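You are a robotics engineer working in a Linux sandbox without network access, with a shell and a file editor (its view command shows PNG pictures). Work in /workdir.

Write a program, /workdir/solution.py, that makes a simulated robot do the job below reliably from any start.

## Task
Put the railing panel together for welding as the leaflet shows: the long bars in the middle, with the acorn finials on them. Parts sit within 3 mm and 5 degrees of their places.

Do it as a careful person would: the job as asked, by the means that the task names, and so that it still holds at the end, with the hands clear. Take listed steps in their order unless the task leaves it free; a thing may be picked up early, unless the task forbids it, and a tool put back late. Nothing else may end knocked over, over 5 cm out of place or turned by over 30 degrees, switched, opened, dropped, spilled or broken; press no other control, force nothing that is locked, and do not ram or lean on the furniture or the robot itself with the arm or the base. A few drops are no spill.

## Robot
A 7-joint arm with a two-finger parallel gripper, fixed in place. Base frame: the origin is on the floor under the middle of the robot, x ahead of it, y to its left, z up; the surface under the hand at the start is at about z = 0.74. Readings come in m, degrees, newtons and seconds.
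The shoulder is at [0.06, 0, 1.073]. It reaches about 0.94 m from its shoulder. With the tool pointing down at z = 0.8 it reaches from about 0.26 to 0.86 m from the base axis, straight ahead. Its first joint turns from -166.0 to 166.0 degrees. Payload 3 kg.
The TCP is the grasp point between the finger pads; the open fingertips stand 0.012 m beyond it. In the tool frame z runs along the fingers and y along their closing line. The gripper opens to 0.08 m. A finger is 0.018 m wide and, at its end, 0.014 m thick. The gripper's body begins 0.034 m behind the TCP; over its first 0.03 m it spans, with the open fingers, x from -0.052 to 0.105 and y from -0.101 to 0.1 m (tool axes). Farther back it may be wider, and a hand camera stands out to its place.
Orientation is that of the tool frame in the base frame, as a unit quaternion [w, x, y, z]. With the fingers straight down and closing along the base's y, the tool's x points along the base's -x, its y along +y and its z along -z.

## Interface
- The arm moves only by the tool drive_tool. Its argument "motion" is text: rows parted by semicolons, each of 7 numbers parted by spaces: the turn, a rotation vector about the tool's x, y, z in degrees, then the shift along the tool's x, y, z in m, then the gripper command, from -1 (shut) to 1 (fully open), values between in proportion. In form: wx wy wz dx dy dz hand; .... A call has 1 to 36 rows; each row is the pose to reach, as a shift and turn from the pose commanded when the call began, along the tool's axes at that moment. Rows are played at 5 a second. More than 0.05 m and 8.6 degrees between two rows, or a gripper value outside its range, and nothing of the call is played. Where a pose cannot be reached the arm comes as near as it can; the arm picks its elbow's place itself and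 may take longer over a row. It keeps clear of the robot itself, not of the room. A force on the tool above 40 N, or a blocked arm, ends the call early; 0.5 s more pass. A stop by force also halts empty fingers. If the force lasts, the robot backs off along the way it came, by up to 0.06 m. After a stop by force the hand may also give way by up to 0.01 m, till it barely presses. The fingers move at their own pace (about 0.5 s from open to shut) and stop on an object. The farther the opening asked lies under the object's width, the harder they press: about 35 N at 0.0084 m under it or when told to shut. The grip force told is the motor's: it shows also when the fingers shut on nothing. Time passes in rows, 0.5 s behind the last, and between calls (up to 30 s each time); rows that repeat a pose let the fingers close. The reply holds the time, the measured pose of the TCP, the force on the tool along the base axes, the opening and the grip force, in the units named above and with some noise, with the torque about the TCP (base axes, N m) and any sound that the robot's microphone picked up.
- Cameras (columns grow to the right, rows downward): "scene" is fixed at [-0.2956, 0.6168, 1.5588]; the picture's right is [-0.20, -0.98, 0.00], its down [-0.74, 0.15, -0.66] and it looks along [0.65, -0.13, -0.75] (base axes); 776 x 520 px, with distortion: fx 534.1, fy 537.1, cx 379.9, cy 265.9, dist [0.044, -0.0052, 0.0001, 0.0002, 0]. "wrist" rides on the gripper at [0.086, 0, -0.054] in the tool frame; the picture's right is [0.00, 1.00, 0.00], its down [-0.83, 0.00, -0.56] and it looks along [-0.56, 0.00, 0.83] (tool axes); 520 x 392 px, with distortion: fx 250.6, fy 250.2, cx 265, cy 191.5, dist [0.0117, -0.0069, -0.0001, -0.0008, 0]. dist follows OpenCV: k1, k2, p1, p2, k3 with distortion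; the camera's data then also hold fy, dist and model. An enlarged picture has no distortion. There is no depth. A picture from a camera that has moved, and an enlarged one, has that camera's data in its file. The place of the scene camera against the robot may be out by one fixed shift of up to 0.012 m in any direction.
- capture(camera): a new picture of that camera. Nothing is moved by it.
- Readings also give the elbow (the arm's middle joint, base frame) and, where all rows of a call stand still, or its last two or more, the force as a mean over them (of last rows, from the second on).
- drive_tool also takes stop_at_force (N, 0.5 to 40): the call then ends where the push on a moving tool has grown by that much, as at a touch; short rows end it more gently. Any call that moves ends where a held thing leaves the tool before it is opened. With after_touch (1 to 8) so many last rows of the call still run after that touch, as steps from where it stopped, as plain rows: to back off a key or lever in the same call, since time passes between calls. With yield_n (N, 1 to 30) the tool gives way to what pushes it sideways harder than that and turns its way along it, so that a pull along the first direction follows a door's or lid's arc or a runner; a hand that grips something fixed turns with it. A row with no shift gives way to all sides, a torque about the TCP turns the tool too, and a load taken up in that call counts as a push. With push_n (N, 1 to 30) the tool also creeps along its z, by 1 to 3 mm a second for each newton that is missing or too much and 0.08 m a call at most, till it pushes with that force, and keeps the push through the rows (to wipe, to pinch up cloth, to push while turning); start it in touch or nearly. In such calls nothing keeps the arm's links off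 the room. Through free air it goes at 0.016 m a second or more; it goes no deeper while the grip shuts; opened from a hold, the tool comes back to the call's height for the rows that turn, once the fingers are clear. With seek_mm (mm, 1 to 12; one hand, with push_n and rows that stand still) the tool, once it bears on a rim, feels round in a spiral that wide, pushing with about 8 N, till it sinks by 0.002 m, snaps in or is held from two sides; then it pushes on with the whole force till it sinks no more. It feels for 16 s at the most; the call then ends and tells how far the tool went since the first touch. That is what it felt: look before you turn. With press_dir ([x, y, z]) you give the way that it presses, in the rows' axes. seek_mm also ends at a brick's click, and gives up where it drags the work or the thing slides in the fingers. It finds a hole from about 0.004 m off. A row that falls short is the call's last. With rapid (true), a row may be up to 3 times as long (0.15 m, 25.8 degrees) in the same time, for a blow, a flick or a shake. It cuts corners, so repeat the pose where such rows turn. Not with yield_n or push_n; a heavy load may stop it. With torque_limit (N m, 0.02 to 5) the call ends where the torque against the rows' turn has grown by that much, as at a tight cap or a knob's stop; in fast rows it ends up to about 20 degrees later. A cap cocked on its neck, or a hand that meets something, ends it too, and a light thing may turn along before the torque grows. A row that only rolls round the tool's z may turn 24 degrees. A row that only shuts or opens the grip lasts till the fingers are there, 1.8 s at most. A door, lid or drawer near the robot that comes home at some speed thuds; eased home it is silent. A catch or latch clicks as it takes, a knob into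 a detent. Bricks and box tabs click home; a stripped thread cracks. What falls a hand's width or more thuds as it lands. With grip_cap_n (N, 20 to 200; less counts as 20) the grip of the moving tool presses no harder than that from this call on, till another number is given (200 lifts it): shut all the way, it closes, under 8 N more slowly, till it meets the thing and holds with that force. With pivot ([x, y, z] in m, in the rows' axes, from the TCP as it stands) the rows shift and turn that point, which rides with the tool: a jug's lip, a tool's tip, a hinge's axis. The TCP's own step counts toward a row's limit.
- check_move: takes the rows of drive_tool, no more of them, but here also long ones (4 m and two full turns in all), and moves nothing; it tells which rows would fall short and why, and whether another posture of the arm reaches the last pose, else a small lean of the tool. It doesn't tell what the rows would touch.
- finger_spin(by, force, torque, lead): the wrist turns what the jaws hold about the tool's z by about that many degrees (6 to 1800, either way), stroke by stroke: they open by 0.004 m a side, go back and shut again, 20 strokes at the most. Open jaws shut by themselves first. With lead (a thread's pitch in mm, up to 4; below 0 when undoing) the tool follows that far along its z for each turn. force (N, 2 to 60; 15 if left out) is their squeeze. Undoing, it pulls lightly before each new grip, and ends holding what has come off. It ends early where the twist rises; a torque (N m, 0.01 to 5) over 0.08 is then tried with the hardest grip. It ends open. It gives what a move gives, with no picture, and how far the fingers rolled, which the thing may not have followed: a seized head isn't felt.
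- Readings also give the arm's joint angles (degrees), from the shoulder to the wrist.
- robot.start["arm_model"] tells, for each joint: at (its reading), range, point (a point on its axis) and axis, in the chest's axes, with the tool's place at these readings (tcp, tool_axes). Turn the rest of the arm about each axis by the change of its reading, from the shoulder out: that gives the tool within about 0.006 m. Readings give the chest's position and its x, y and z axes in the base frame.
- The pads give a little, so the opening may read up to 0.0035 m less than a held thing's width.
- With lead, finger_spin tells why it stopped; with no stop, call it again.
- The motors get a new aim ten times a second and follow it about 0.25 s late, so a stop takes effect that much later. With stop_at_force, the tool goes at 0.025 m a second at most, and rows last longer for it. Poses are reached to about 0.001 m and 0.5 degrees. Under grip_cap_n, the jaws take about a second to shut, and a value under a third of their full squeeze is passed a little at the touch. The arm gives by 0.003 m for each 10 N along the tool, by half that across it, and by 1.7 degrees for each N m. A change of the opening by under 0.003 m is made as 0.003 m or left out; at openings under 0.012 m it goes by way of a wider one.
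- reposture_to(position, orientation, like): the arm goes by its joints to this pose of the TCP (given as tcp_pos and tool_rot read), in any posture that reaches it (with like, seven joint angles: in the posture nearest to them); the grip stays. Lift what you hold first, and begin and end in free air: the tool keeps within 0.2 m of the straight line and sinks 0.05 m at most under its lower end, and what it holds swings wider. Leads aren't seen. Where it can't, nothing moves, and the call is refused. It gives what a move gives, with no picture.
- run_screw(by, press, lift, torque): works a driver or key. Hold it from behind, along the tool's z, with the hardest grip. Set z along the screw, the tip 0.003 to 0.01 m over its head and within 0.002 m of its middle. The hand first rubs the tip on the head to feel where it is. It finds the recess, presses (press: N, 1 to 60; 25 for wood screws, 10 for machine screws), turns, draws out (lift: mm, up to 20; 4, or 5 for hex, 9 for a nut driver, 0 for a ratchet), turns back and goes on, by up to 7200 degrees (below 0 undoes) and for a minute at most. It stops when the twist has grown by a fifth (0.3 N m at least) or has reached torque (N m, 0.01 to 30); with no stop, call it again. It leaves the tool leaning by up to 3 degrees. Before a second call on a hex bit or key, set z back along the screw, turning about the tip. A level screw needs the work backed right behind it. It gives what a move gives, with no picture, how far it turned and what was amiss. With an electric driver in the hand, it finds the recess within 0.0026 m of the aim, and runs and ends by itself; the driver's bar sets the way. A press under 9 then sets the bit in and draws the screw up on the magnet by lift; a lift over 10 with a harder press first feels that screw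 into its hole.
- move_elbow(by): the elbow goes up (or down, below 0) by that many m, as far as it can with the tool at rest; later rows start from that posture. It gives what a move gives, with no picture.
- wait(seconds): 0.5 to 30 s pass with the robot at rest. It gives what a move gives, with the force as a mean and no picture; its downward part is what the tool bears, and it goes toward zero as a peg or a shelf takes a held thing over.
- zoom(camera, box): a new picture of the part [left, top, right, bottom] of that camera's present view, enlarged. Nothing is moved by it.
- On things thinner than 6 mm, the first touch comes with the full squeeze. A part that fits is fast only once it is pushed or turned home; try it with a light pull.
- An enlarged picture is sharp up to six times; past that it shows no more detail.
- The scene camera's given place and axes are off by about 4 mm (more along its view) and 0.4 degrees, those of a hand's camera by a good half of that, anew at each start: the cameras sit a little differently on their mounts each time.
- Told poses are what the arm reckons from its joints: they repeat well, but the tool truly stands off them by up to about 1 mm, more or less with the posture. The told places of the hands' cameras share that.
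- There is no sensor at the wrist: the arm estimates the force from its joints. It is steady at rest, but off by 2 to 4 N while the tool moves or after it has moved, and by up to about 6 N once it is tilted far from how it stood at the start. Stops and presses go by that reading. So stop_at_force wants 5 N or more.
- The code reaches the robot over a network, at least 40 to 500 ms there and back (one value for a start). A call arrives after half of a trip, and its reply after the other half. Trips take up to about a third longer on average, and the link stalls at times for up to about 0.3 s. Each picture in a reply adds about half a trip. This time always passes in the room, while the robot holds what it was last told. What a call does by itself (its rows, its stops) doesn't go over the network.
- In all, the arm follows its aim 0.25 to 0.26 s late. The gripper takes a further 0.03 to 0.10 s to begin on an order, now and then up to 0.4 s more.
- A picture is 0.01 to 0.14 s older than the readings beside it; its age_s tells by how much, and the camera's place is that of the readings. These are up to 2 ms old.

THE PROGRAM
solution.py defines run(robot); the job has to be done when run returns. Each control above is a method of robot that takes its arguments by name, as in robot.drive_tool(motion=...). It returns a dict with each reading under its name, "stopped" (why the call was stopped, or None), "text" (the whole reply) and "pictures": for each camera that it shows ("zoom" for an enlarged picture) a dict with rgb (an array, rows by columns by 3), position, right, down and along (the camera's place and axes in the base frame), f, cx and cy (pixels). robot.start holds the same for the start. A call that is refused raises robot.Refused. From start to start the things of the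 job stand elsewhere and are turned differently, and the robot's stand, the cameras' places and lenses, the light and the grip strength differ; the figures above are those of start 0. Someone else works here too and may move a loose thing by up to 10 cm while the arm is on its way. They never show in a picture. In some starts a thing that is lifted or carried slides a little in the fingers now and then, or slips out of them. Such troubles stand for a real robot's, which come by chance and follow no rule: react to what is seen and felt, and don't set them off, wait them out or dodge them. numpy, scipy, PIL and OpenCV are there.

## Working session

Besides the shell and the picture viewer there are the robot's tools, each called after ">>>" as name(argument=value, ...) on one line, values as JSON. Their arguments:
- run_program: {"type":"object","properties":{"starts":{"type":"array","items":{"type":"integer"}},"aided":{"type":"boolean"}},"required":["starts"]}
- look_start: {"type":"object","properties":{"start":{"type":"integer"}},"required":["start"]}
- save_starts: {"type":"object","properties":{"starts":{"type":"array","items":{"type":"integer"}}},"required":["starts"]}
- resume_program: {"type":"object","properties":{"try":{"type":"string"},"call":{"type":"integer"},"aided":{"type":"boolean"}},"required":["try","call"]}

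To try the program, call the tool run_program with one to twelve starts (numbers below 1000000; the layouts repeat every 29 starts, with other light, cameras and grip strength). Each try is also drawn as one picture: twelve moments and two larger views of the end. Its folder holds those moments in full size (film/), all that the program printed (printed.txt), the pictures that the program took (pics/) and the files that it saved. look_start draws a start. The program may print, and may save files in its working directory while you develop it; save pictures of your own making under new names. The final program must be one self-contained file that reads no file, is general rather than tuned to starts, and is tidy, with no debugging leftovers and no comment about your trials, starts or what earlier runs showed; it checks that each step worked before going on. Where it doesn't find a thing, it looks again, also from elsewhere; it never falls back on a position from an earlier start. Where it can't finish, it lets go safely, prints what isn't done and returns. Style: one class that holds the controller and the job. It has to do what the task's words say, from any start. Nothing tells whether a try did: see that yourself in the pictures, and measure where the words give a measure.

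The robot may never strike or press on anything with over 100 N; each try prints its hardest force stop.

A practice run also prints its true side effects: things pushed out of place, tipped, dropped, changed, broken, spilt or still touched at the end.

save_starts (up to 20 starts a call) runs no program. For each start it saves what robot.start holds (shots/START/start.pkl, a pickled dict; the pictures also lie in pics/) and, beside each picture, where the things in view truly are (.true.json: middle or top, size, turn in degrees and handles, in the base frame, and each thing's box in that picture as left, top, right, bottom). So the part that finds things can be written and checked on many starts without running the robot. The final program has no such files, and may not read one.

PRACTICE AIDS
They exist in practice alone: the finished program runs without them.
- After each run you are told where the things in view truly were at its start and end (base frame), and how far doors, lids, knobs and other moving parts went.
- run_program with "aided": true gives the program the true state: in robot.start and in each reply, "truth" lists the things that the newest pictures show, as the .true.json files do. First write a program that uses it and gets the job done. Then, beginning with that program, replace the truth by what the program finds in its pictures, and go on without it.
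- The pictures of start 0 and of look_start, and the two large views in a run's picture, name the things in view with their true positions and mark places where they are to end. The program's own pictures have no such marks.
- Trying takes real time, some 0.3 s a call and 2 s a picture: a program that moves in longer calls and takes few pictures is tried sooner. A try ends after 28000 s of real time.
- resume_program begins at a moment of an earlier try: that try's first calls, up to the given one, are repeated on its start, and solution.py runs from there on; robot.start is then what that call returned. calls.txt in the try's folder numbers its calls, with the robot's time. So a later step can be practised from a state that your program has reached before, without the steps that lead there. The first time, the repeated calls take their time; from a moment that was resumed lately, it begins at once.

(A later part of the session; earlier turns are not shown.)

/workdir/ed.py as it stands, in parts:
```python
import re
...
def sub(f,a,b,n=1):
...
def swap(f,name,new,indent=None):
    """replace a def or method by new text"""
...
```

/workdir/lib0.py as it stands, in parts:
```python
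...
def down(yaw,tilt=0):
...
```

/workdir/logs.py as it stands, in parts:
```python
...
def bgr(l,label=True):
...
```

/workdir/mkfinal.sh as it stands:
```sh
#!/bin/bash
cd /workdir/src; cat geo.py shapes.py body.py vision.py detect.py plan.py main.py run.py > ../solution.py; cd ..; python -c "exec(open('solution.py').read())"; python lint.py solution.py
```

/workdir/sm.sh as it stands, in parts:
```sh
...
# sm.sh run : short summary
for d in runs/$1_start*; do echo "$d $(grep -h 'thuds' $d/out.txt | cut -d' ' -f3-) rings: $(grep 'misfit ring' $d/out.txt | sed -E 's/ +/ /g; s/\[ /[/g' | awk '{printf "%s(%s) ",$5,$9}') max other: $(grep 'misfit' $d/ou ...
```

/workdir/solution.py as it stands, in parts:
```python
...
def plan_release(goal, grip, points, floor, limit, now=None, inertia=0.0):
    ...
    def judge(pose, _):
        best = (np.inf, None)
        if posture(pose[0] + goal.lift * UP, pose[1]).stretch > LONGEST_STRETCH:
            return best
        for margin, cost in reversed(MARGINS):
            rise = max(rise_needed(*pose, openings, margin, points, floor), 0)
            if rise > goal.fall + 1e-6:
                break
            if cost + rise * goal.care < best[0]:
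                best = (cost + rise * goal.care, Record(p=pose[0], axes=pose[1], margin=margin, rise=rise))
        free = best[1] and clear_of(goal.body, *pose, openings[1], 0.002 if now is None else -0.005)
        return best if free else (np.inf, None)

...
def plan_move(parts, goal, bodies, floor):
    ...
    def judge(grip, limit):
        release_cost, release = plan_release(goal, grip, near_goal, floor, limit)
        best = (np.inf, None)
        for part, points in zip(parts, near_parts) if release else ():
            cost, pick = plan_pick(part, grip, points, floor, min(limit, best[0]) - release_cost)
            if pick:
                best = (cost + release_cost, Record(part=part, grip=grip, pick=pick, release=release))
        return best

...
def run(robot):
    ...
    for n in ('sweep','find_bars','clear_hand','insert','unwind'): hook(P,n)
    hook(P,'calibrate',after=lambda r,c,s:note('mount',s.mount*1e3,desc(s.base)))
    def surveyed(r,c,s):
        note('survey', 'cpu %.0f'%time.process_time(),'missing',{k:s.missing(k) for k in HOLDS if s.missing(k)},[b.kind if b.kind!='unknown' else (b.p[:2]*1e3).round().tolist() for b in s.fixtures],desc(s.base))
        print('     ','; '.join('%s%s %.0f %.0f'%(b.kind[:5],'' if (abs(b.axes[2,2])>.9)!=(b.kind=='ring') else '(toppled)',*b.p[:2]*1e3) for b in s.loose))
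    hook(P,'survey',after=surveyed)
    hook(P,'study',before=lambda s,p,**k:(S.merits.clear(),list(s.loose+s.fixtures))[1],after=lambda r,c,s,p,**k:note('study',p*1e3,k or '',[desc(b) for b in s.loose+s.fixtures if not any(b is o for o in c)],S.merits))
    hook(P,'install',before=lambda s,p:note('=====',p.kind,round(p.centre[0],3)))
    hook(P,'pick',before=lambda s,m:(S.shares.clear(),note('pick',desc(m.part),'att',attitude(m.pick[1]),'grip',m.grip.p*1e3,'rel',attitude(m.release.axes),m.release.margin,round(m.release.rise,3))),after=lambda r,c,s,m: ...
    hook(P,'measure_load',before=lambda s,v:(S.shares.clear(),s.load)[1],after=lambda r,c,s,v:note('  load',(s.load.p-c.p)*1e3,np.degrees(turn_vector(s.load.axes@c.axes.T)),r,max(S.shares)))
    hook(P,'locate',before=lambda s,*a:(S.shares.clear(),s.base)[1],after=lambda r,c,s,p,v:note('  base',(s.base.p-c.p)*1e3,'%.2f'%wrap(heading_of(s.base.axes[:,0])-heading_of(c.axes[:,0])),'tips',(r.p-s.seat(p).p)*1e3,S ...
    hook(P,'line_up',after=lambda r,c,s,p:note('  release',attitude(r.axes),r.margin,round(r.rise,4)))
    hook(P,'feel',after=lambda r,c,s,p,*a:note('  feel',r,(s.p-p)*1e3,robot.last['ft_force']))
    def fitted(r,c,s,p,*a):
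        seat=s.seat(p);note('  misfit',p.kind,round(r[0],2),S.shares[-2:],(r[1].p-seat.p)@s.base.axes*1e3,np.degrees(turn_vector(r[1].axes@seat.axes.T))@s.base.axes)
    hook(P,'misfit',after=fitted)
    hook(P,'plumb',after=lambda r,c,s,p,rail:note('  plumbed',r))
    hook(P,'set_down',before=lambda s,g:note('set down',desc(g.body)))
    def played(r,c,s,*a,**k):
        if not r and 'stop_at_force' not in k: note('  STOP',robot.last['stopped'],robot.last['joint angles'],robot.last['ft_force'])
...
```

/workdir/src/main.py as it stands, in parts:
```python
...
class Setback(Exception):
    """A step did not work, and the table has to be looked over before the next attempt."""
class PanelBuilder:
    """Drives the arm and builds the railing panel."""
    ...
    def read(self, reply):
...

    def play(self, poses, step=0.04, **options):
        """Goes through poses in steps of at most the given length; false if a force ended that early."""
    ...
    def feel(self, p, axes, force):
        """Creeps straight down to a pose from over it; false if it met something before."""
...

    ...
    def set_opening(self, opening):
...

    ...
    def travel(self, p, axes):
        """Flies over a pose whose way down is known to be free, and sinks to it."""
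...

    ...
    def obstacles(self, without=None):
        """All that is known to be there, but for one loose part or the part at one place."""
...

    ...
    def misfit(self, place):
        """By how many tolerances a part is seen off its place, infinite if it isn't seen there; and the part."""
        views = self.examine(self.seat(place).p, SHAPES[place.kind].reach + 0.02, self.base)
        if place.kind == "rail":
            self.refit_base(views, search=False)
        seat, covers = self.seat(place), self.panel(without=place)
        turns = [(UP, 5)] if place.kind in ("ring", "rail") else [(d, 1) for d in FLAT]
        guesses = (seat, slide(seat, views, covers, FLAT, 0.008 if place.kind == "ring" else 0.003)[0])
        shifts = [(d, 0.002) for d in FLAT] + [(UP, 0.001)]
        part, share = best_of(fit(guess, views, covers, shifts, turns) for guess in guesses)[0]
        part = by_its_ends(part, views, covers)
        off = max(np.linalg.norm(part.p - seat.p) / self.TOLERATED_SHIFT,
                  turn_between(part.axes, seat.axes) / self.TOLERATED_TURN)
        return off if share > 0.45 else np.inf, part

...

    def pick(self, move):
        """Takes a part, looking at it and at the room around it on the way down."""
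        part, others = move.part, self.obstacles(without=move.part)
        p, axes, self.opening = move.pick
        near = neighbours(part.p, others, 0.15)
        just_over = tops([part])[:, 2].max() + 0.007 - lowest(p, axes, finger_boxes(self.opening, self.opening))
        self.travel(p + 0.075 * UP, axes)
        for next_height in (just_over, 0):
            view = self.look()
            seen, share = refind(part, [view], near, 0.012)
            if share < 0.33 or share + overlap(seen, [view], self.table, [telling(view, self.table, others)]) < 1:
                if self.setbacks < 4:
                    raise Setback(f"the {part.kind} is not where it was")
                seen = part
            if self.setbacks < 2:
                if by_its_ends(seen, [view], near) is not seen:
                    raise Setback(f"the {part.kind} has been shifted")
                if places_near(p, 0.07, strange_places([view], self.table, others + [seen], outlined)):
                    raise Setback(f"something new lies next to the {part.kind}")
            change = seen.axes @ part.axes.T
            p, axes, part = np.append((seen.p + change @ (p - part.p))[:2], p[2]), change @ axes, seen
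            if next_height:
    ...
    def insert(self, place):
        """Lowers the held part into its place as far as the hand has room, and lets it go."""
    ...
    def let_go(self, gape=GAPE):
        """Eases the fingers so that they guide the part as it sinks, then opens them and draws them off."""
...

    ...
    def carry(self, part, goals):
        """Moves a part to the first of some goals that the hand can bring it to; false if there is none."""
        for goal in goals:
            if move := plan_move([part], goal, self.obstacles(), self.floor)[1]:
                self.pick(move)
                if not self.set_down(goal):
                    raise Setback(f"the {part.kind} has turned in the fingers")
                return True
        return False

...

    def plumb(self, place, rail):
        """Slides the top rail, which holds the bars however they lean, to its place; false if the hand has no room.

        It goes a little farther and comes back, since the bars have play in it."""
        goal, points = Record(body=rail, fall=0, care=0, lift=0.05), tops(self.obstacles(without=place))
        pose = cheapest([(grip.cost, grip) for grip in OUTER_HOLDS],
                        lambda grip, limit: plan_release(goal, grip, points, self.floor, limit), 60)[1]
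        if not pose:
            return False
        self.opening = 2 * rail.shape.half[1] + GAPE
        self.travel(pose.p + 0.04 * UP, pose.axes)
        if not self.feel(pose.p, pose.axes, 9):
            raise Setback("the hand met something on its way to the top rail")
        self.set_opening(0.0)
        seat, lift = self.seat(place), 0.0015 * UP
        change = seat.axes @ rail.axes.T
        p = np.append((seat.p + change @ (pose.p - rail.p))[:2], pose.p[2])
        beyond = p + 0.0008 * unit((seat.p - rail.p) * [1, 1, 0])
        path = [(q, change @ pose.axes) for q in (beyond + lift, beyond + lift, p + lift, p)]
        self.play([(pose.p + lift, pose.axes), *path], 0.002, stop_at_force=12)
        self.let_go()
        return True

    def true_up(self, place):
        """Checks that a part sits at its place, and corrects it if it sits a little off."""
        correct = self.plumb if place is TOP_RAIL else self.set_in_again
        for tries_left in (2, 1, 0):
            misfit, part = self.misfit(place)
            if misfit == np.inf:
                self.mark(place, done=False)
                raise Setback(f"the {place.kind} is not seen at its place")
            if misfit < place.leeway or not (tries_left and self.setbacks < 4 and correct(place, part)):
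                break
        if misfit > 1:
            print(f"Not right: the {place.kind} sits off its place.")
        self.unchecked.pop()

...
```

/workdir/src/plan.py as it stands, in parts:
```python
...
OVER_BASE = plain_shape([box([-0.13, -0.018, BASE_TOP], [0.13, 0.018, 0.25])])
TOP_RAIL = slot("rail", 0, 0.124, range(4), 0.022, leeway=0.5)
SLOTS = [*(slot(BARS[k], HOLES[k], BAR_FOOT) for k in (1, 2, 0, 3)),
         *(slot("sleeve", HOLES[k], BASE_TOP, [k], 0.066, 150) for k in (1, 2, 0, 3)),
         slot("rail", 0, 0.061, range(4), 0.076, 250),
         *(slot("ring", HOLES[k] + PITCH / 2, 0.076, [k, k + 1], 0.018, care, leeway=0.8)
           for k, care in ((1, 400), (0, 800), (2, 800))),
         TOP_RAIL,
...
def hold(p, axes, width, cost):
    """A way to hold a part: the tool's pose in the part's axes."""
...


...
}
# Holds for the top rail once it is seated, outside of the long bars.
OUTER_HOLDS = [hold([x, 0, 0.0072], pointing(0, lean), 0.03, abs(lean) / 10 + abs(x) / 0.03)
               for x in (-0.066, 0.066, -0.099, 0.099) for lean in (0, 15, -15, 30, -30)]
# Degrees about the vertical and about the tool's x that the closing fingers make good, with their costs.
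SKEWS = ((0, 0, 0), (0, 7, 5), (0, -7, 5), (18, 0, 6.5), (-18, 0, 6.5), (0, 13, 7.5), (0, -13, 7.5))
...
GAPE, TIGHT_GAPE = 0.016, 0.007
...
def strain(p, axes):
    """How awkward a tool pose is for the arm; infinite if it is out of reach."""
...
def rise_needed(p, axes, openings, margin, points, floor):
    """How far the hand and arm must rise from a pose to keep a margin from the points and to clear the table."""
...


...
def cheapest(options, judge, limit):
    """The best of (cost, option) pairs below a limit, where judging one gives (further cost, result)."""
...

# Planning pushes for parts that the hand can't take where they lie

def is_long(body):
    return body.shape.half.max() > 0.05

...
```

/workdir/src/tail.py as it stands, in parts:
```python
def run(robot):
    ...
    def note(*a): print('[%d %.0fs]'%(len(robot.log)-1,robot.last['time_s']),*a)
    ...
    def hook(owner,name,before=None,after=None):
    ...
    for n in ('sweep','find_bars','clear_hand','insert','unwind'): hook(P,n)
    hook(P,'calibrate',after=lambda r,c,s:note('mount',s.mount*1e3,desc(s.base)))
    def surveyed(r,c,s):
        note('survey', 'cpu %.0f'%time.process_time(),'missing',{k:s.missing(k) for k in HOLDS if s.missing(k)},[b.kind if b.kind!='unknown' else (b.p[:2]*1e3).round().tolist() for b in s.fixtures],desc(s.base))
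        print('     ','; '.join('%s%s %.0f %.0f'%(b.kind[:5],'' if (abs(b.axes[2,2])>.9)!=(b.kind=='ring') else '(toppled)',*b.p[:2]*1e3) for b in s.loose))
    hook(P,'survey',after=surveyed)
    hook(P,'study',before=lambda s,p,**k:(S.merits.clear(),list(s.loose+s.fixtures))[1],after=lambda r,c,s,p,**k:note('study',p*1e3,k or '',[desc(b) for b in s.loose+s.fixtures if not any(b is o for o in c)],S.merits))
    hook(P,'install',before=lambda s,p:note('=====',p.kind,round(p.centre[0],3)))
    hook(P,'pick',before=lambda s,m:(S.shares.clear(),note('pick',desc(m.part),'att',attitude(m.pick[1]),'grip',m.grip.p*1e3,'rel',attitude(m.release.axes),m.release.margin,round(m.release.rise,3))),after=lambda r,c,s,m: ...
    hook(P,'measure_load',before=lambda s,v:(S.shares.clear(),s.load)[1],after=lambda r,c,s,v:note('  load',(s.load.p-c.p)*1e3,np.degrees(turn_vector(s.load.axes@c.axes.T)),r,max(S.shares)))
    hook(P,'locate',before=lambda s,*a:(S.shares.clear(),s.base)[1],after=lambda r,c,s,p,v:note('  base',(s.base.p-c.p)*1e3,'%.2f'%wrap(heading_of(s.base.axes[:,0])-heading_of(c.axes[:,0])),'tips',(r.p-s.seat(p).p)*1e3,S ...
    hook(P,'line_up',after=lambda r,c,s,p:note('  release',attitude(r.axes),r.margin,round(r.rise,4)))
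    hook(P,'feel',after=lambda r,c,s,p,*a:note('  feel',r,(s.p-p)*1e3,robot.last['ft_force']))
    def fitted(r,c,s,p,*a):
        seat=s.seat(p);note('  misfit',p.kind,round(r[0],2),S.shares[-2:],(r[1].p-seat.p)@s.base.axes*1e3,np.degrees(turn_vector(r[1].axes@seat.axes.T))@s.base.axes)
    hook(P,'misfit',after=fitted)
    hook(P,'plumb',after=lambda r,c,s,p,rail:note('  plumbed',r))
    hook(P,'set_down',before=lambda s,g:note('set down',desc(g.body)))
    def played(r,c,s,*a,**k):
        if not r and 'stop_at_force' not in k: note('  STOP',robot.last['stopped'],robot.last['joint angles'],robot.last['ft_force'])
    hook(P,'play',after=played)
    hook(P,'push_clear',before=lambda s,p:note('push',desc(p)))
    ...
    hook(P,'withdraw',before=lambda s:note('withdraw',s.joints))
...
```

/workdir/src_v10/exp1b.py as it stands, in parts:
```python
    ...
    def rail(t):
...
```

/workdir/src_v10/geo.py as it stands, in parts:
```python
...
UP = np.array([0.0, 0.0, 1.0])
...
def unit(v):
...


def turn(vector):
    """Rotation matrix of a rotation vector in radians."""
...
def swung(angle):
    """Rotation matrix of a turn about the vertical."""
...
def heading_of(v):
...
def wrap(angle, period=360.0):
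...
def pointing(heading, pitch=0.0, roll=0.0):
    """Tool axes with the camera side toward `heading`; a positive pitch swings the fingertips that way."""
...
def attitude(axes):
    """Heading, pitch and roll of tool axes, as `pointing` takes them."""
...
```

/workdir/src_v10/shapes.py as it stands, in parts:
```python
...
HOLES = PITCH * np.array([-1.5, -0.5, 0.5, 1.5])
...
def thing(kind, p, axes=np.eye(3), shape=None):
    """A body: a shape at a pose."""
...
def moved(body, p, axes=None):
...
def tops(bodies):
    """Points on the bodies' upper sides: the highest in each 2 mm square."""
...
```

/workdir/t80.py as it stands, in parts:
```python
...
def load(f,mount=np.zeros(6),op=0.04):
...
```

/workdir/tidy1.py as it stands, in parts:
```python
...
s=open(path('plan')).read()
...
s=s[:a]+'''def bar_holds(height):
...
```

```bash
cd /workdir; grep -n "def refind" -A22 src/*.py | cut -d- -f3-; grep -n "def overlap" -A22 src/*.py | cut -d- -f3-; grep -n "def telling" -A14 src/*.py | cut -d- -f3-; for s in 118 26; do grep -n -A8 "AGAIN" runs/037_start$s/out.txt | sed -E 's/ +/ /g; s/\[ /[/g' | cut -c1-200 | head -12; done; grep -h -A5 AGAIN runs/037_*/out.txt | grep gripped; cat logs.py | head -40; cat t85.py | head -30
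```

```text
src/detect.py:168:def refind(body, views, others, radius):
    """Measures a resting thing again within a radius of where it was; returns it with the share of it that fits."""
    guesses = (body, slide(body, views, others, FLAT, radius)[0])
    return best_of(settle(guess, views, others, 0.003) for guess in guesses)[0]


def fit_freely(body, views, others):
    """Fits a body that may lean any way."""
    for window in (0.006, 0.003):
        body, share = fit(body, views, others, [(d, 0.005) for d in np.eye(3)], [(d, 15) for d in np.eye(3)], window)
    return body, share


def lying(kind, z):
    """A round part as it lies on its side on a face at a height."""
    solid = SHAPES[kind].solids[0]
    tilts = np.radians(np.arange(-6, 6.1, 0.5))
    height, tilt = min((np.max(solid.radii * np.cos(t) - solid.heights * np.sin(t)), t) for t in tilts)
    return thing(kind, UP * (z + height), turn([0, np.pi / 2 - tilt, 0]))


def standing(kind, z):
    return thing(kind, UP * (z + SHAPES[kind].half[2]))
src/detect.py:286:def overlap(body, views, table, clear):
    """From 0 to 1, how well a body matches what covers the table in and around it, among the `clear` pixels."""
    both, either = 120, 200
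    for view, pixels in zip(views, clear):
        mask = silhouette(view, [body])
        patch = covered(view, table) * pixels * widened(mask, 0.006 * view.f / project(view, body.p)[1])
        both, either = both + patch[mask].sum(), either + pixels[mask].sum() + patch[~mask].sum()
    return float(both / either)


def identify(seed, views, table, known, kinds):
    """The part, standing, lying or leaning, that best explains the pictures near a seed over a face; and its merit."""
    others, ground = neighbours(seed, known, 0.15), seed - SEED_HEIGHT * UP
    clear = [telling(view, table, known) for view in views]

    def tried(body, heading):
        body, match = slide(moved(body, body.p + ground, swung(heading) @ body.axes), views, others, FLAT, 0.014)
        return body, 0.0 if clashes(body, others, 0.005) else match * overlap(body, views, table, clear)

    def rated(body, share):
        if (filled(body, views, table, others)[1] > 0.4) != (body.shape.tone == "brass") or clashes(body, others):
            return body, 0.0
        return body, (share + slide(body, views, others, FLAT, 0.0005)[1] + overlap(body, views, table, clear)) / 3
src/detect.py:111:def telling(view, table, known):
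    """The pixels that would show the bare table if there were nothing on it but the known things."""
    if "table" not in view.fields:
        rows, columns = np.indices(view.usable.shape)
        rays = np.dstack([columns - view.centre[0], rows - view.centre[1], np.full(rows.shape, view.f)]) @ view.axes.T
        ground = view.eye + rays * ((table.z - view.eye[2]) / np.minimum(rays[..., 2:], -1e-3))
        view.fields["table"] = view.usable * (table_inset(table, ground) > 0.008)
    return view.fields["table"] * (1 - widened(silhouette(view, known), 1 + 0.002 * view.f / (view.eye[2] - table.z)))


def plan(views, table, known, images, z):
    """What the views' images agree on at a height: 0.5 where they are all set, -0.5 where clear, 0 where unseen."""
    total, count = 0.0, 0.0
    for view, image in zip(views, images):
        weight = telling(view, table, known) * (3 - 2 * image)
146:[415 870s] AGAIN
147-[415 870s] pick ring [619.5 302. 839.9] z[0.89, -0.46, 0.0] h63 att [242.6 15. 0. ] grip [13. 26.5 0. ] rel [242.6 15. 0. ] 0.003 0.001
148-Setback: the ring is not where it was.
149-[440 931s] misfit ring 0.26 [0.61, 0.61] [-0.8 0. 0.1] [0. 0. 0.]
150-[440 931s] survey cpu 164 missing {} ['leaflet', 'tray', 'rack'] base [589.2 243.6 739.6] z[0.0, 0.0, 1.0] h63
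151- rail 665 34; acorn 368 565; ball 501 532; acorn 557 631; ball 444 420
152-[444 937s] misfit ring 0.28 [0.66, 0.67] [-0.8 -0. 0.2] [0. 0. 0.1]
153-[444 937s] ===== rail 0.0
154-[444 937s] pick rail [665.1 34. 747.4] z[0.0, 0.0, 1.0] h48 att [228.4 0. -0. ] grip [-33. 0. 7.2] rel [242.6 0. -0. ] 0.0015 0.017
135:[382 822s] AGAIN
136-[382 822s] pick ring [539.8 475.4 839.8] z[0.77, -0.63, 0.0] h51 att [230.6 15. 0. ] grip [13. 26.5 0. ] rel [230.6 15. 0. ] 0.0015 0
137-Setback: the ring is not where it was.
138-[405 881s] study [114. 909. 754.9] [] [0.37]
139-[409 893s] misfit ring 0.48 [0.66, 0.67] [-1.4 -0. -0.4] [-0. -0. 0.4]
140-[409 893s] survey cpu 143 missing {} ['leaflet', 'tray', 'rack', [105.0, 909.0]] base [497.8 425.1 740.3] z[0.0, 0.0, 1.0] h51
141- rail 868 137; ball 377 488; ball 355 581; acorn 364 674; acorn 291 451
142-[413 900s] misfit ring 0.44 [0.7, 0.7] [-1.3 -0.1 -0.2] [0. -0. 0.1]
143-[413 900s] ===== rail 0.0
[401 859s]   gripped 0.0195 [0.94, 0.94, 0.95, 0.97]
[421 905s]   gripped 0.0195 [0.95, 0.95, 0.97, 0.97]
[441 950s]   gripped 0.0195 [0.92, 0.9, 0.96, 0.96]
[437 897s]   gripped 0.0197 [0.96, 0.96, 0.93, 0.93]
[457 940s]   gripped 0.0196 [0.96, 0.96, 0.95, 0.93]
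[477 984s]   gripped 0.0196 [0.92, 0.92, 0.96, 0.96]
[376 786s]   gripped 0.0196 [0.89, 0.52, 0.84, 0.84]
[396 830s]   gripped 0.0196 [0.9, 0.56, 0.86, 0.85]
[416 875s]   gripped 0.0196 [0.9, 0.9, 0.88, 0.87]
[361 705s]   gripped 0.0197 [0.6, 0.89, 0.95, 0.95]
[382 754s]   gripped 0.0195 [0.97, 0.94, 0.97, 0.97]
[403 803s]   gripped 0.0198 [0.98, 0.98, 0.97, 0.99]
import pickle,glob,cv2,numpy as np,os
def load(run):
    if not os.path.isdir(run): run=glob.glob('runs/%03d_*'%int(run))[0]
    L=pickle.load(open(run+'/log.pkl','rb'))
    files=sorted(glob.glob(run+'/pics/*.png'),key=lambda f:(int(os.path.basename(f).split('_')[0]),f));k=0
    for i,l in enumerate(L):
        l['i']=i;l['run']=run
        for c in sorted(l['pics']):
            if k<len(files): l['pics'][c]['file']=files[k]
            k+=1
    return L
def pic(l,c=None):
    p=dict(l['pics'][c or sorted(l['pics'])[-1]]);p['rgb']=cv2.imread(p['file'])[:,:,::-1].copy();return p
def bgr(l,label=True):
    im=pic(l)['rgb'][:,:,::-1].copy()
    if label: cv2.putText(im,'%d %s'%(l['i'],l['tag']),(4,14),0,0.5,(0,255,255),1)
    return im
from t80 import *
floor=0.74
pl=SLOTS[12]
for r,h in ((0.55,0),(0.55,20),(0.55,45),(0.55,70),(0.55,90),(0.55,110),(0.55,135),(0.55,160)):
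    base=thing('base',polar(20,r,floor),swung(20+h))
    panel=[seat(base,p) for p in SLOTS[:12]]
    pts=tops([base]+panel)
    goal=Record(body=seat(base,pl),fall=0.018,care=pl.care,lift=pl.entry+0.02)
    out=[]
    for g in HOLDS['rail'][:18:2]:
        c,rel=plan_release(goal,g,pts,floor,60)
        if rel: out.append((round(float(c+g.cost),1),round(g.p[0]*1000),round(attitude(g.axes)[1]),rel.margin,round(float(rel.rise),4)))
    print(r,h,sorted(out)[:4])
```

```bash
cd /workdir; cat t80.py | head -30; grep -n "def wrist_view" -A22 src/vision.py; grep -n "def settle" -A14 src/detect.py;  cat > t93.py <<'E'
exec(''.join(open('src/'+f+'.py').read() for f in 'geo shapes body vision detect plan main'.split()))
import logs
ims=[]
for run,a in (('runs/037_start118',415),('runs/037_start26',382)):
    L=logs.load(run)
    for l in L[a+1:a+8]:
        if l['tag']=='pick' and l['pics']: print(l['i']); ims.append(logs.bgr(l))
cv2.imwrite('v/t93.png',np.hstack(ims))
E
python3 t93.py
```

```text
import sys, glob, json, os
import numpy as np, cv2
import final_a as S
from final_a import *
EYE=np.array([0.086,0,-0.054]); d=np.array([-0.56,0,0.83]); d/=np.linalg.norm(d); r=np.array([0,1.,0]); LAX=np.column_stack([r,np.cross(d,r),d])
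def load(f,mount=np.zeros(6),op=0.04):
    j=json.load(open(f.replace('.png','.json'))); j['rgb']=cv2.imread(f)[...,::-1].copy()
    ax=np.column_stack([j[n] for n in('right','down','along')]); u,_,vt=np.linalg.svd(ax); ax=u@vt
    j['right'],j['down'],j['along']=ax.T
    A=ax@LAX.T; p=np.array(j['position'])-A@EYE
    return wrist_view(j,mount,p,A,op)
def setup(run):
    fs=sorted(glob.glob(f'runs/{run}/pics/*_zoom.png'),key=lambda f:int(os.path.basename(f).split('_')[0]))
    F=[json.load(open(f.replace('.png','.json')))['f'] for f in fs]
    n=next(k for k in range(len(F)) if F[k]>F[0]*1.1)
    views=[load(f,op=0.08) for f in fs[:n]]
    table=find_table(views,0.74); fx=find_leaflet(views,table)
    base=find_block('base',views,table,fx)[0]
    mount,base,share=calibrate(moved(base,np.append(base.p[:2],0.74)),[load(f,op=0.08) for f in fs[n:n+6]])
    return fs,mount,base,share
def seat(base,pl): return thing(pl.kind,base.p+base.axes@pl.centre,base.axes@pl.axes)
if __name__=='__main__':
    run=sys.argv[1]
    fs,mount,base,share=setup(run)
    print(base.p,heading_of(base.axes[:,0]),share,mount)
    for a in sys.argv[2:]:
        ids,n=a.split(':'); n=int(n)
        views=[load(f'runs/{run}/pics/{i}_zoom.png',mount) for i in ids.split(',')]
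        panel=[seat(base,pl) for pl in SLOTS[:n]]
        b,sh=fit(base,views,panel,[(d,0.001) for d in FLAT]+[(UP,0.0007)],[(UP,0.12)],0.003)
212:def wrist_view(picture, mount, p, axes, opening, held=()):
213-    """An enlarged wrist picture with its camera, the hand in it, and the pixels that hand and load leave usable."""
214-    told = (np.array(picture["position"]), np.column_stack([picture[name] for name in ("right", "down", "along")]))
215-    centre = np.array([picture["cx"], picture["cy"]])
216-    view = Record(rgb=picture["rgb"], told=told, f=picture["f"], centre=centre, fields={})
217-    mount_view(view, mount)
218-    view.hand = thing("hand", p, axes, plain_shape([box(*span) for span in [*finger_boxes(opening, opening), PALM[0]]]))
219-    view.frame = np.pad(np.ones(np.subtract(view.rgb.shape[:2], 4), np.float32), 2)
220-    view.usable = view.frame * (1 - widened(silhouette(view, [view.hand, *held]), 1 + view.f / 125))
221-    return view
222-
223-
224-def calibrate(base, views):
225-    """Finds the camera's mounting error and the base's pose together from views in different attitudes."""
226-    linear, angular = freedoms([(level(0), 0.01), (level(90), 0.01), (UP, 0.0005)], [(UP, 3)])
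227-    spread = np.array([0.002, 0.002, 0.003, 0.005, 0.005, 0.005])
228-    start, amounts = base, np.zeros(10 + 3 * len(views))
229-    for window in (0.005, 0.004, 0.003, 0.002, 0.001, 0.0006, 0.0004):
230-        rows = []
231-        for k, view in enumerate(views):
232-            mount_view(view, amounts[4:10] * spread)
233-            sway = np.kron(np.eye(len(views))[:, k:k + 1], 0.0004 * np.eye(3))
234-            view.eye = view.eye + amounts[10:] @ sway
154:def settle(body, views, others, window):
155-    """Fits a body that rests on a level face; it keeps its height unless the pictures are clearly against that."""
156-    turns = [] if stands(body) else [(UP, 10)]
157-    fitted, share = fit(body, views, others, [(d, 0.01) for d in FLAT] + [(UP, 0.0007)], turns, window)
158-    if abs(fitted.p[2] - body.p[2]) < 0.002:
159-        fitted.p[2] = body.p[2]
160-    return fitted, share
161-
162-
163-def best_of(pairs, count=1):
164-    """The best of (body, merit) pairs."""
165-    return sorted(pairs, key=lambda pair: -pair[1])[:count]
166-
167-
168-def refind(body, views, others, radius):
418
420
385
387
```

View /workdir/v/t93.png

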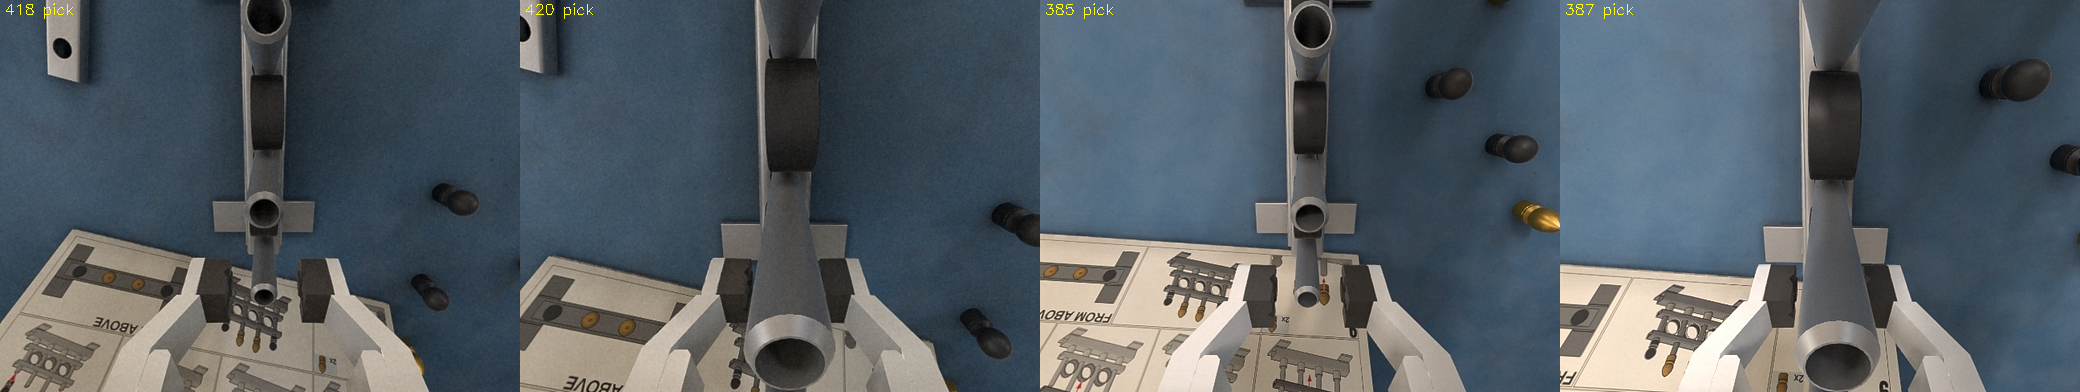

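```bash
cd /workdir; cp -r src src_v11; python3 - <<'E'
from ed import *
sub('main','''    def pick(self, move):
        """Takes a part, looking at it and at the room around it on the way down."""
''','''    def pick(self, move, in_panel=False):
        """Takes a part, looking at it and at the room around it on the way down; in the panel a bar may hide it."""
''')
sub('main','''                if self.setbacks < 4:
                    raise Setback(f"the {part.kind} is not where it was")
''','''                if self.setbacks < 4 and not in_panel:
                    raise Setback(f"the {part.kind} is not where it was")
''')
sub('main','''            self.pick(move)
            self.insert(place)
        self.mark''','''            self.pick(move, in_panel=True)
            self.insert(place)
        self.mark''')
sub('main','''        off = max(np.linalg.norm(part.p - seat.p) / self.TOLERATED_SHIFT,
''','''        off = max(np.linalg.norm(key_points(part) - key_points(seat), axis=1).max() / self.TOLERATED_SHIFT,
''')
swap('main','plumb','''
    def plumb(self, place, rail):
        """Slides the top rail, which holds the bars however they lean, to its place; false if the hand has no room.

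        It goes a little farther and comes back, since the bars have play in it."""
        seat, lift = self.seat(place), 0.0015 * UP
        if not (nudge := plan_nudge(rail, seat, tops(self.obstacles(without=place)), self.floor)):
            return False
        self.opening = nudge.opening
        self.travel(nudge.p + 0.04 * UP, nudge.axes)
        if not self.feel(nudge.p, nudge.axes, 9):
            raise Setback("the hand met something on its way to the top rail")
        self.set_opening(0.0)
        beyond, axes = nudge.shift + 0.0008 * unit(nudge.shift) + lift, seat.axes @ rail.axes.T @ nudge.axes
        path = [(nudge.p + shift, axes) for shift in (beyond, beyond, nudge.shift + lift, nudge.shift)]
        self.play([(nudge.p + lift, nudge.axes), *path], 0.002, stop_at_force=12)
        self.let_go()
        return True
''')
sub('main','for tries_left in (2, 1, 0):','for tries_left in (3, 2, 1, 0):')
sub('plan','range(4), 0.022, leeway=0.5)','range(4), 0.022, leeway=0.6)')
sub('plan','''# Holds for the top rail once it is seated, outside of the long bars.
OUTER_HOLDS = [hold([x, 0, 0.0072], pointing(0, lean), 0.03, abs(lean) / 10 + abs(x) / 0.03)
               for x in (-0.066, 0.066, -0.099, 0.099) for lean in (0, 15, -15, 30, -30)]
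''','')
sub('plan','''

# Planning pushes for parts that the hand can't take where they lie
''','''

def key_points(part):
    """The points by which a part's place is judged: a rail's outer holes, or else the middle."""
    return part.p + np.outer(HOLES[[0, -1]] if part.kind == "rail" else [0], part.axes[:, 0])


def plan_nudge(rail, seat, points, floor):
    """The best hold on a seated rail at an outer hole, preferably the one farther off, with the shift it needs."""
    width, along = 2 * rail.shape.half[1], heading_of(rail.axes[:, 0])
    nudges = [Record(p=p + 0.0072 * UP, axes=pointing(heading, lean), opening=width + GAPE, shift=(q - p) * [1, 1, 0])
              for p, q in zip(key_points(rail), key_points(seat))
              for heading, lean in itertools.product((along, along + 180), (0, 15, -15, 30, -30))]

    def judge(nudge, _):
        free = rise_needed(nudge.p, nudge.axes, (width, nudge.opening), 0.005, points, floor) <= 0
        return (0, nudge) if free else (np.inf, None)

    costs = [strain(nudge.p, nudge.axes) - 5000 * np.linalg.norm(nudge.shift) for nudge in nudges]
    return cheapest(zip(costs, nudges), judge, 20)[1]


# Planning pushes for parts that the hand can't take where they lie
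''')
sub('tail',"hook(P,'pick',before=lambda s,m:","hook(P,'pick',before=lambda s,m,**k:")
sub('tail',"after=lambda r,c,s,m:note('  gripped'","after=lambda r,c,s,m,**k:note('  gripped'")
sub('tail',"    hook(P,'set_down'","    hook(None,'plan_nudge',after=lambda r,c,rail,*a:note('  nudge',r and ((r.p-rail.p)@rail.axes*1e3,attitude(r.axes),r.shift@rail.axes*1e3)))\n    hook(P,'set_down'")
E
grep -n "def unit" -A4 src/geo.py; cat > t94.py <<'E'
import sys,pickle,time
exec(''.join(open('src/'+f+'.py').read() for f in 'geo shapes body vision detect plan main'.split()))
np.set_printoptions(precision=1,suppress=True,linewidth=200)
import glob,re
bases=[]
for f in sorted(glob.glob('runs/0[23][0-9]_*/out.txt')):
    m=re.search(r'mount.*base \[ *(-?[\d.]+) +(-?[\d.]+).* h(-?\d+)',open(f).read())
    if m:
        b=tuple(map(float,m.groups()))
        if not any(abs(b[0]-o[0])+abs(b[1]-o[1])<6 for o in bases): bases.append(b)
class Fake:
    class Refused(Exception): pass
    def __init__(s):
        s.start=pickle.load(open(glob.glob('shots/*/start.pkl')[0],'rb'));s.p=np.array([.45,.1,1.1]);s.R=pointing(270);s.w=.08;s.path=[]
    def drive_tool(s,motion,**o):
        rows=np.array([r.split() for r in motion.split(';')],float);p,R=s.p,s.R
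        for r in rows:
            s.p=p+R@r[3:6];s.R=R@turn(np.radians(r[:3]));s.w=max((r[6]+1)*.04,.0295);s.path.append((s.p,s.R,s.w))
        x,y,z,w=Rotation.from_matrix(s.R).as_quat()
        return {'tcp_pos':s.p,'tool_rot':[w,x,y,z],'width':s.w,'elbow':[0,0,2],'joint angles':[0]*7,'stopped':None}
for x,y,h in bases:
  out=[(x,y,h)]
  for yaw in (1,-1):
    F=Fake();B=PanelBuilder(F);B.p,B.axes=F.p,F.R;B.aim=(F.p,F.R)
    B.base=thing('base',[x/1e3,y/1e3,.74],swung(h));B.placed=SLOTS[:13]
    seat=B.seat(TOP_RAIL);rail=moved(seat,seat.p+seat.axes@[.0005,.0012,0],swung(yaw)@seat.axes)
    n=plan_nudge(rail,seat,tops(B.obstacles(without=TOP_RAIL)),.74)
    ok=B.plumb(TOP_RAIL,rail)
    held=[q for q in F.path if q[2]<.03]
    out+=[ok,((n.p-seat.p)@seat.axes*1e3),round(attitude(n.axes)[1]),round(strain(n.p,n.axes),1),(held[-1][0]-seat.p)@seat.axes*1e3,round(wrap(attitude(held[-1][1])[0]-h,180),2),'|']
  print(*out)
E
python3 t94.py; ./mkfinal.sh
```

```text
26:def unit(v):
27-    return v / np.maximum(np.linalg.norm(v, axis=-1, keepdims=True), 1e-12)
28-
29-
30-def turn(vector):
(498.2, 424.6, 51.0) True [99.5  2.9  7.2] 0 0.5 [99.   0.   7.2] -0.0 | True [-98.5   2.9   7.2] 0 0.0 [-99.   -0.    7.2] 0.0 |
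(476.7, 409.8, 144.0) True [99.5  2.9  7.2] 0 0.4 [99.  -0.   7.2] 0.0 | True [-98.5   2.9   7.2] 0 0.0 [-99.   -0.    7.2] -0.0 |
(481.8, 288.2, 71.0) True [99.5  2.9  7.2] 15 0.9 [99.   0.   7.2] -0.0 | True [-98.5   2.9   7.2] 0 0.2 [-99.   -0.    7.2] 0.0 |
(408.1, 398.5, 125.0) True [99.5  2.9  7.2] 15 1.0 [99.   0.   7.2] -0.0 | True [-98.5   2.9   7.2] 0 0.0 [-99.   -0.    7.2] 0.0 |
(507.2, 434.8, 154.0) True [99.5  2.9  7.2] 0 0.2 [99.  -0.   7.2] 0.0 | True [-98.5   2.9   7.2] 0 0.0 [-99.   -0.    7.2] 0.0 |
(474.7, 271.7, 133.0) True [99.5  2.9  7.2] 0 0.4 [99.   0.   7.2] 0.0 | True [-98.5   2.9   7.2] 0 0.0 [-99.   -0.    7.2] -0.0 |
(465.4, 285.0, 154.0) True [99.5  2.9  7.2] 0 0.2 [99.  -0.   7.2] 0.0 | True [-98.5   2.9   7.2] 0 0.0 [-99.   -0.    7.2] 0.0 |
(528.0, -78.9, 155.0) True [99.5  2.9  7.2] 0 0.4 [99.  -0.   7.2] 0.0 | True [-98.5   2.9   7.2] 0 0.2 [-99.    0.    7.2] -0.0 |
(503.3, 225.5, 132.0) True [99.5  2.9  7.2] 0 0.3 [99.  -0.   7.2] 0.0 | True [-98.5   2.9   7.2] 0 0.0 [-99.    0.    7.2] -0.0 |
(426.6, 424.0, 138.0) True [99.5  2.9  7.2] 0 0.6 [99.   0.   7.2] 0.0 | True [-98.5   2.9   7.2] 0 0.0 [-99.   -0.    7.2] 0.0 |
(484.7, 351.8, 130.0) True [99.5  2.9  7.2] 0 0.6 [99.  -0.   7.2] 0.0 | True [-98.5   2.9   7.2] 0 0.0 [-99.    0.    7.2] -0.0 |
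(446.2, -19.2, 28.0) True [99.5  2.9  7.2] 15 0.9 [99.  -0.   7.2] -0.0 | True [99.5 -0.5  7.2] 15 0.9 [99.   0.   7.2] 0.0 |
(404.0, 383.0, 126.0) True [99.5  2.9  7.2] 15 1.0 [99.  -0.   7.2] -0.0 | True [-98.5   2.9   7.2] 0 0.0 [-99.   -0.    7.2] 0.0 |
(455.2, 326.9, 47.0) True [99.5  2.9  7.2] 0 0.5 [99.  -0.   7.2] -0.0 | True [-98.5   2.9   7.2] 0 0.3 [-99.   -0.    7.2] 0.0 |
(440.3, -141.9, 34.0) True [99.5  2.9  7.2] 15 0.9 [99.  -0.   7.2] -0.0 | True [-98.5   2.9   7.2] -30 2.7 [-99.   -0.    7.2] 0.0 |
(480.5, 360.3, 35.0) True [99.5  2.9  7.2] 0 0.4 [99.   0.   7.2] -0.0 | True [-98.5   2.9   7.2] 0 0.1 [-99.   -0.    7.2] 0.0 |
(483.1, -152.2, 95.0) True [99.5  2.9  7.2] 0 0.5 [99.   0.   7.2] 0.0 | True [-98.5   2.9   7.2] 0 0.0 [-99.   -0.    7.2] 0.0 |
(513.6, 296.6, 142.0) True [99.5  2.9  7.2] 0 0.3 [99.   0.   7.2] 0.0 | True [-98.5   2.9   7.2] 0 0.0 [-99.   -0.    7.2] -0.0 |
(488.4, 164.4, 44.0) True [99.5  2.9  7.2] 0 0.7 [99.  -0.   7.2] -0.0 | True [-98.5   2.9   7.2] 0 0.5 [-99.   -0.    7.2] 0.0 |
(623.4, 329.3, 54.0) True [99.5  2.9  7.2] 15 2.1 [99.  -0.   7.2] -0.0 | True [-98.5   2.9   7.2] 0 0.0 [-99.   -0.    7.2] 0.0 |
(494.9, -129.6, 20.0) True [99.5  2.9  7.2] 15 0.9 [99.   0.   7.2] 0.0 | True [-98.5   2.9   7.2] 0 0.4 [-99.   -0.    7.2] 0.0 |
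(589.2, 243.6, 63.0) True [99.5  2.9  7.2] 15 0.9 [99.  -0.   7.2] -0.0 | True [-98.5   2.9   7.2] 0 0.0 [-99.   -0.    7.2] 0.0 |
(535.0, -57.5, 90.0) True [99.5  2.9  7.2] 0 0.5 [99.  -0.   7.2] 0.0 | True [-98.5   2.9   7.2] 0 0.0 [-99.   -0.    7.2] 0.0 |
(400.8, 293.2, 120.0) True [99.5  2.9  7.2] 15 1.0 [99.   0.   7.2] -0.0 | True [-98.5   2.9   7.2] 0 0.2 [-99.   -0.    7.2] 0.0 |
(457.1, 341.7, 0.0) True [99.5  2.9  7.2] 0 0.0 [99.   0.   7.2] -0.0 | True [-98.5   2.9   7.2] 0 0.1 [-99.   -0.    7.2] 0.0 |
(284.0, -351.4, 50.0) True [99.5  2.9  7.2] 0 0.7 [99.  -0.   7.2] -0.0 | True [-98.5   2.9   7.2] 0 0.1 [-99.   -0.    7.2] 0.0 |
unused method __init__
unused run
twice []
unread fields ['slopes', 'offsets', 'weights', 'spans', 'margin', 'release']
120 0
125 0
130 0
140 0
2063 lines
```

```bash
cd /workdir; python3 - <<'E'
import glob,re,numpy as np
R=[[],[]]
for f in sorted(glob.glob('runs/0[1-3][0-9]_*/out.txt')):
    if int(f.split('/')[1][:3])<19: continue
    k=-1;fresh=False
    for l in open(f):
        if '===== ring' in l: k=1
        if '===== sleeve' in l: k=0
        if '===== rail' in l: fresh=True
        if 'misfit rail' in l and fresh and 'inf' not in l and k>=0:
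            fresh=False
            v=re.findall(r'\[(.*?)\]',l)
            if len(v)<4: continue
            d=np.array(v[2].split(),float);a=np.radians(float(v[3].split()[2]))
            R[k].append((max(np.linalg.norm(d+[0,s*99*a,0]) for s in (1,-1)),f.split('/')[1]))
for r in R:
    r.sort();print(len(r),np.round([x for x,_ in r],1),r[-3:])
E
head -30 solution.py; grep -n "\.margin\|\.release\b" solution.py
```

```text
62 [0.4 0.5 0.6 0.6 0.6 0.6 0.7 0.8 0.8 0.8 0.8 0.8 0.8 0.8 0.8 0.8 0.8 0.9
 0.9 0.9 0.9 0.9 0.9 1.  1.  1.  1.  1.  1.  1.1 1.1 1.1 1.2 1.2 1.2 1.2
 1.3 1.3 1.3 1.3 1.3 1.3 1.3 1.3 1.4 1.4 1.4 1.5 1.5 1.5 1.6 1.6 1.6 1.7
 1.8 1.8 1.8 2.  2.1 2.1 2.2 2.3] [(np.float64(2.1471017258828695), '026_start75'), (np.float64(2.1608095966726806), '030_start57'), (np.float64(2.304858463634616), '019_start89')]
58 [0.3 0.5 0.5 0.5 0.6 0.6 0.6 0.7 0.7 0.7 0.8 0.8 0.8 0.8 0.8 0.8 0.9 0.9
 0.9 0.9 1.  1.1 1.1 1.1 1.2 1.2 1.2 1.2 1.2 1.3 1.3 1.3 1.3 1.3 1.3 1.4
 1.4 1.4 1.4 1.4 1.5 1.5 1.5 1.5 1.5 1.6 1.6 1.7 1.7 1.7 1.8 1.9 2.  2.
 2.2 2.7 2.8 2.8] [(np.float64(2.7205036306503967), '025_start21'), (np.float64(2.753179979587241), '034_start246'), (np.float64(2.8046952966105243), '030_start68')]
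"""Puts a railing panel together: bars, sleeves, a rail, rings, a second rail and finials, on the base.

The wrist camera surveys the table, and the edges of models of the parts are fitted to its pictures. Each part is
taken with the hold that leaves the hand most room, measured in the fingers, lined up with its place, lowered by feel
and looked at once it is there. After a setback the hand is emptied and the table is surveyed again.

Lengths are in metres and angles in degrees, in the robot's base frame, unless it says otherwise.
"""
import contextlib
import itertools
from types import SimpleNamespace as Record

import cv2
import numpy as np
from scipy import ndimage
from scipy.spatial.transform import Rotation

# Geometry and the arm's posture

UP = np.array([0.0, 0.0, 1.0])
SHOULDER = np.array([0.06, 0.0, 1.073])
UPPER_ARM, FOREARM, WRIST_OFFSET, WRIST_TO_TCP = 0.3266, 0.3928, 0.088, 0.207
LONGEST_STRETCH = 0.718


def unit(v):
    return v / np.maximum(np.linalg.norm(v, axis=-1, keepdims=True), 1e-12)


def turn(vector):
```

```bash
cd /workdir; python3 - <<'E'
from ed import *
sub('plan','Record(p=pose[0], axes=pose[1], margin=margin, rise=rise)','Record(p=pose[0], axes=pose[1], rise=rise)')
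sub('plan','Record(part=part, grip=grip, pick=pick, release=release)','Record(part=part, grip=grip, pick=pick)')
sub('geo','''and looked at once it is there. After a setback the hand is emptied and the table is surveyed again.
''','''and looked at once it is there, to be corrected if it sits off. After a setback the hand is emptied and the table is
surveyed again.
''')
sub('tail',",'rel',attitude(m.release.axes),m.release.margin,round(m.release.rise,3)","")
sub('tail',"r.margin,round(r.rise,4)","0,round(r.rise,4)")
E
./mkfinal.sh; grep -n "slopes\b" solution.py | head -5; grep -n '"slopes"\|"offsets"\|"weights"\|"spans"\|offsets=' solution.py; cp solution.py final_b.py; rm -rf src_v11; cp -r src src_v11; for s in 203 204 212 214 217 220 223 225 256 240; do ls -d runs/*_start$s 2>/dev/null; done; python3 t92.py 2>&1 | tail -2 | cut -c1-200; python3 t94.py | tail -1
```

```text
unused method __init__
unused run
twice []
unread fields ['slopes', 'offsets', 'weights', 'spans']
120 0
125 0
130 0
140 0
2064 lines
152:    slopes = unit(np.diff(profile, axis=0))
153:    normals = [(0, -1), *np.column_stack([slopes[:, 1], -slopes[:, 0]]), (0, 1)]
491:        return Record(slopes=np.zeros((0, len(motions))), offsets=nothing, weights=nothing, spans=nothing, due=0)
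496:    slopes = [(pixel_motion(view, points, v + np.cross(w, points - about)) * normals).sum(axis=1)
498:    return Record(slopes=np.column_stack(slopes) / tolerance, offsets=offsets / tolerance, weights=weights,
491:        return Record(slopes=np.zeros((0, len(motions))), offsets=nothing, weights=nothing, spans=nothing, due=0)
498:    return Record(slopes=np.column_stack(slopes) / tolerance, offsets=offsets / tolerance, weights=weights,
505:                                       for name in ("slopes", "offsets", "weights", "spans"))
                                                     ^^^^^^^^^^^
NameError: name 'OUTER_HOLDS' is not defined
(284.0, -351.4, 50.0) True [99.5  2.9  7.2] 0 0.7 [99.  -0.   7.2] -0.0 | True [-98.5   2.9   7.2] 0 0.1 [-99.   -0.    7.2] 0.0 |
```

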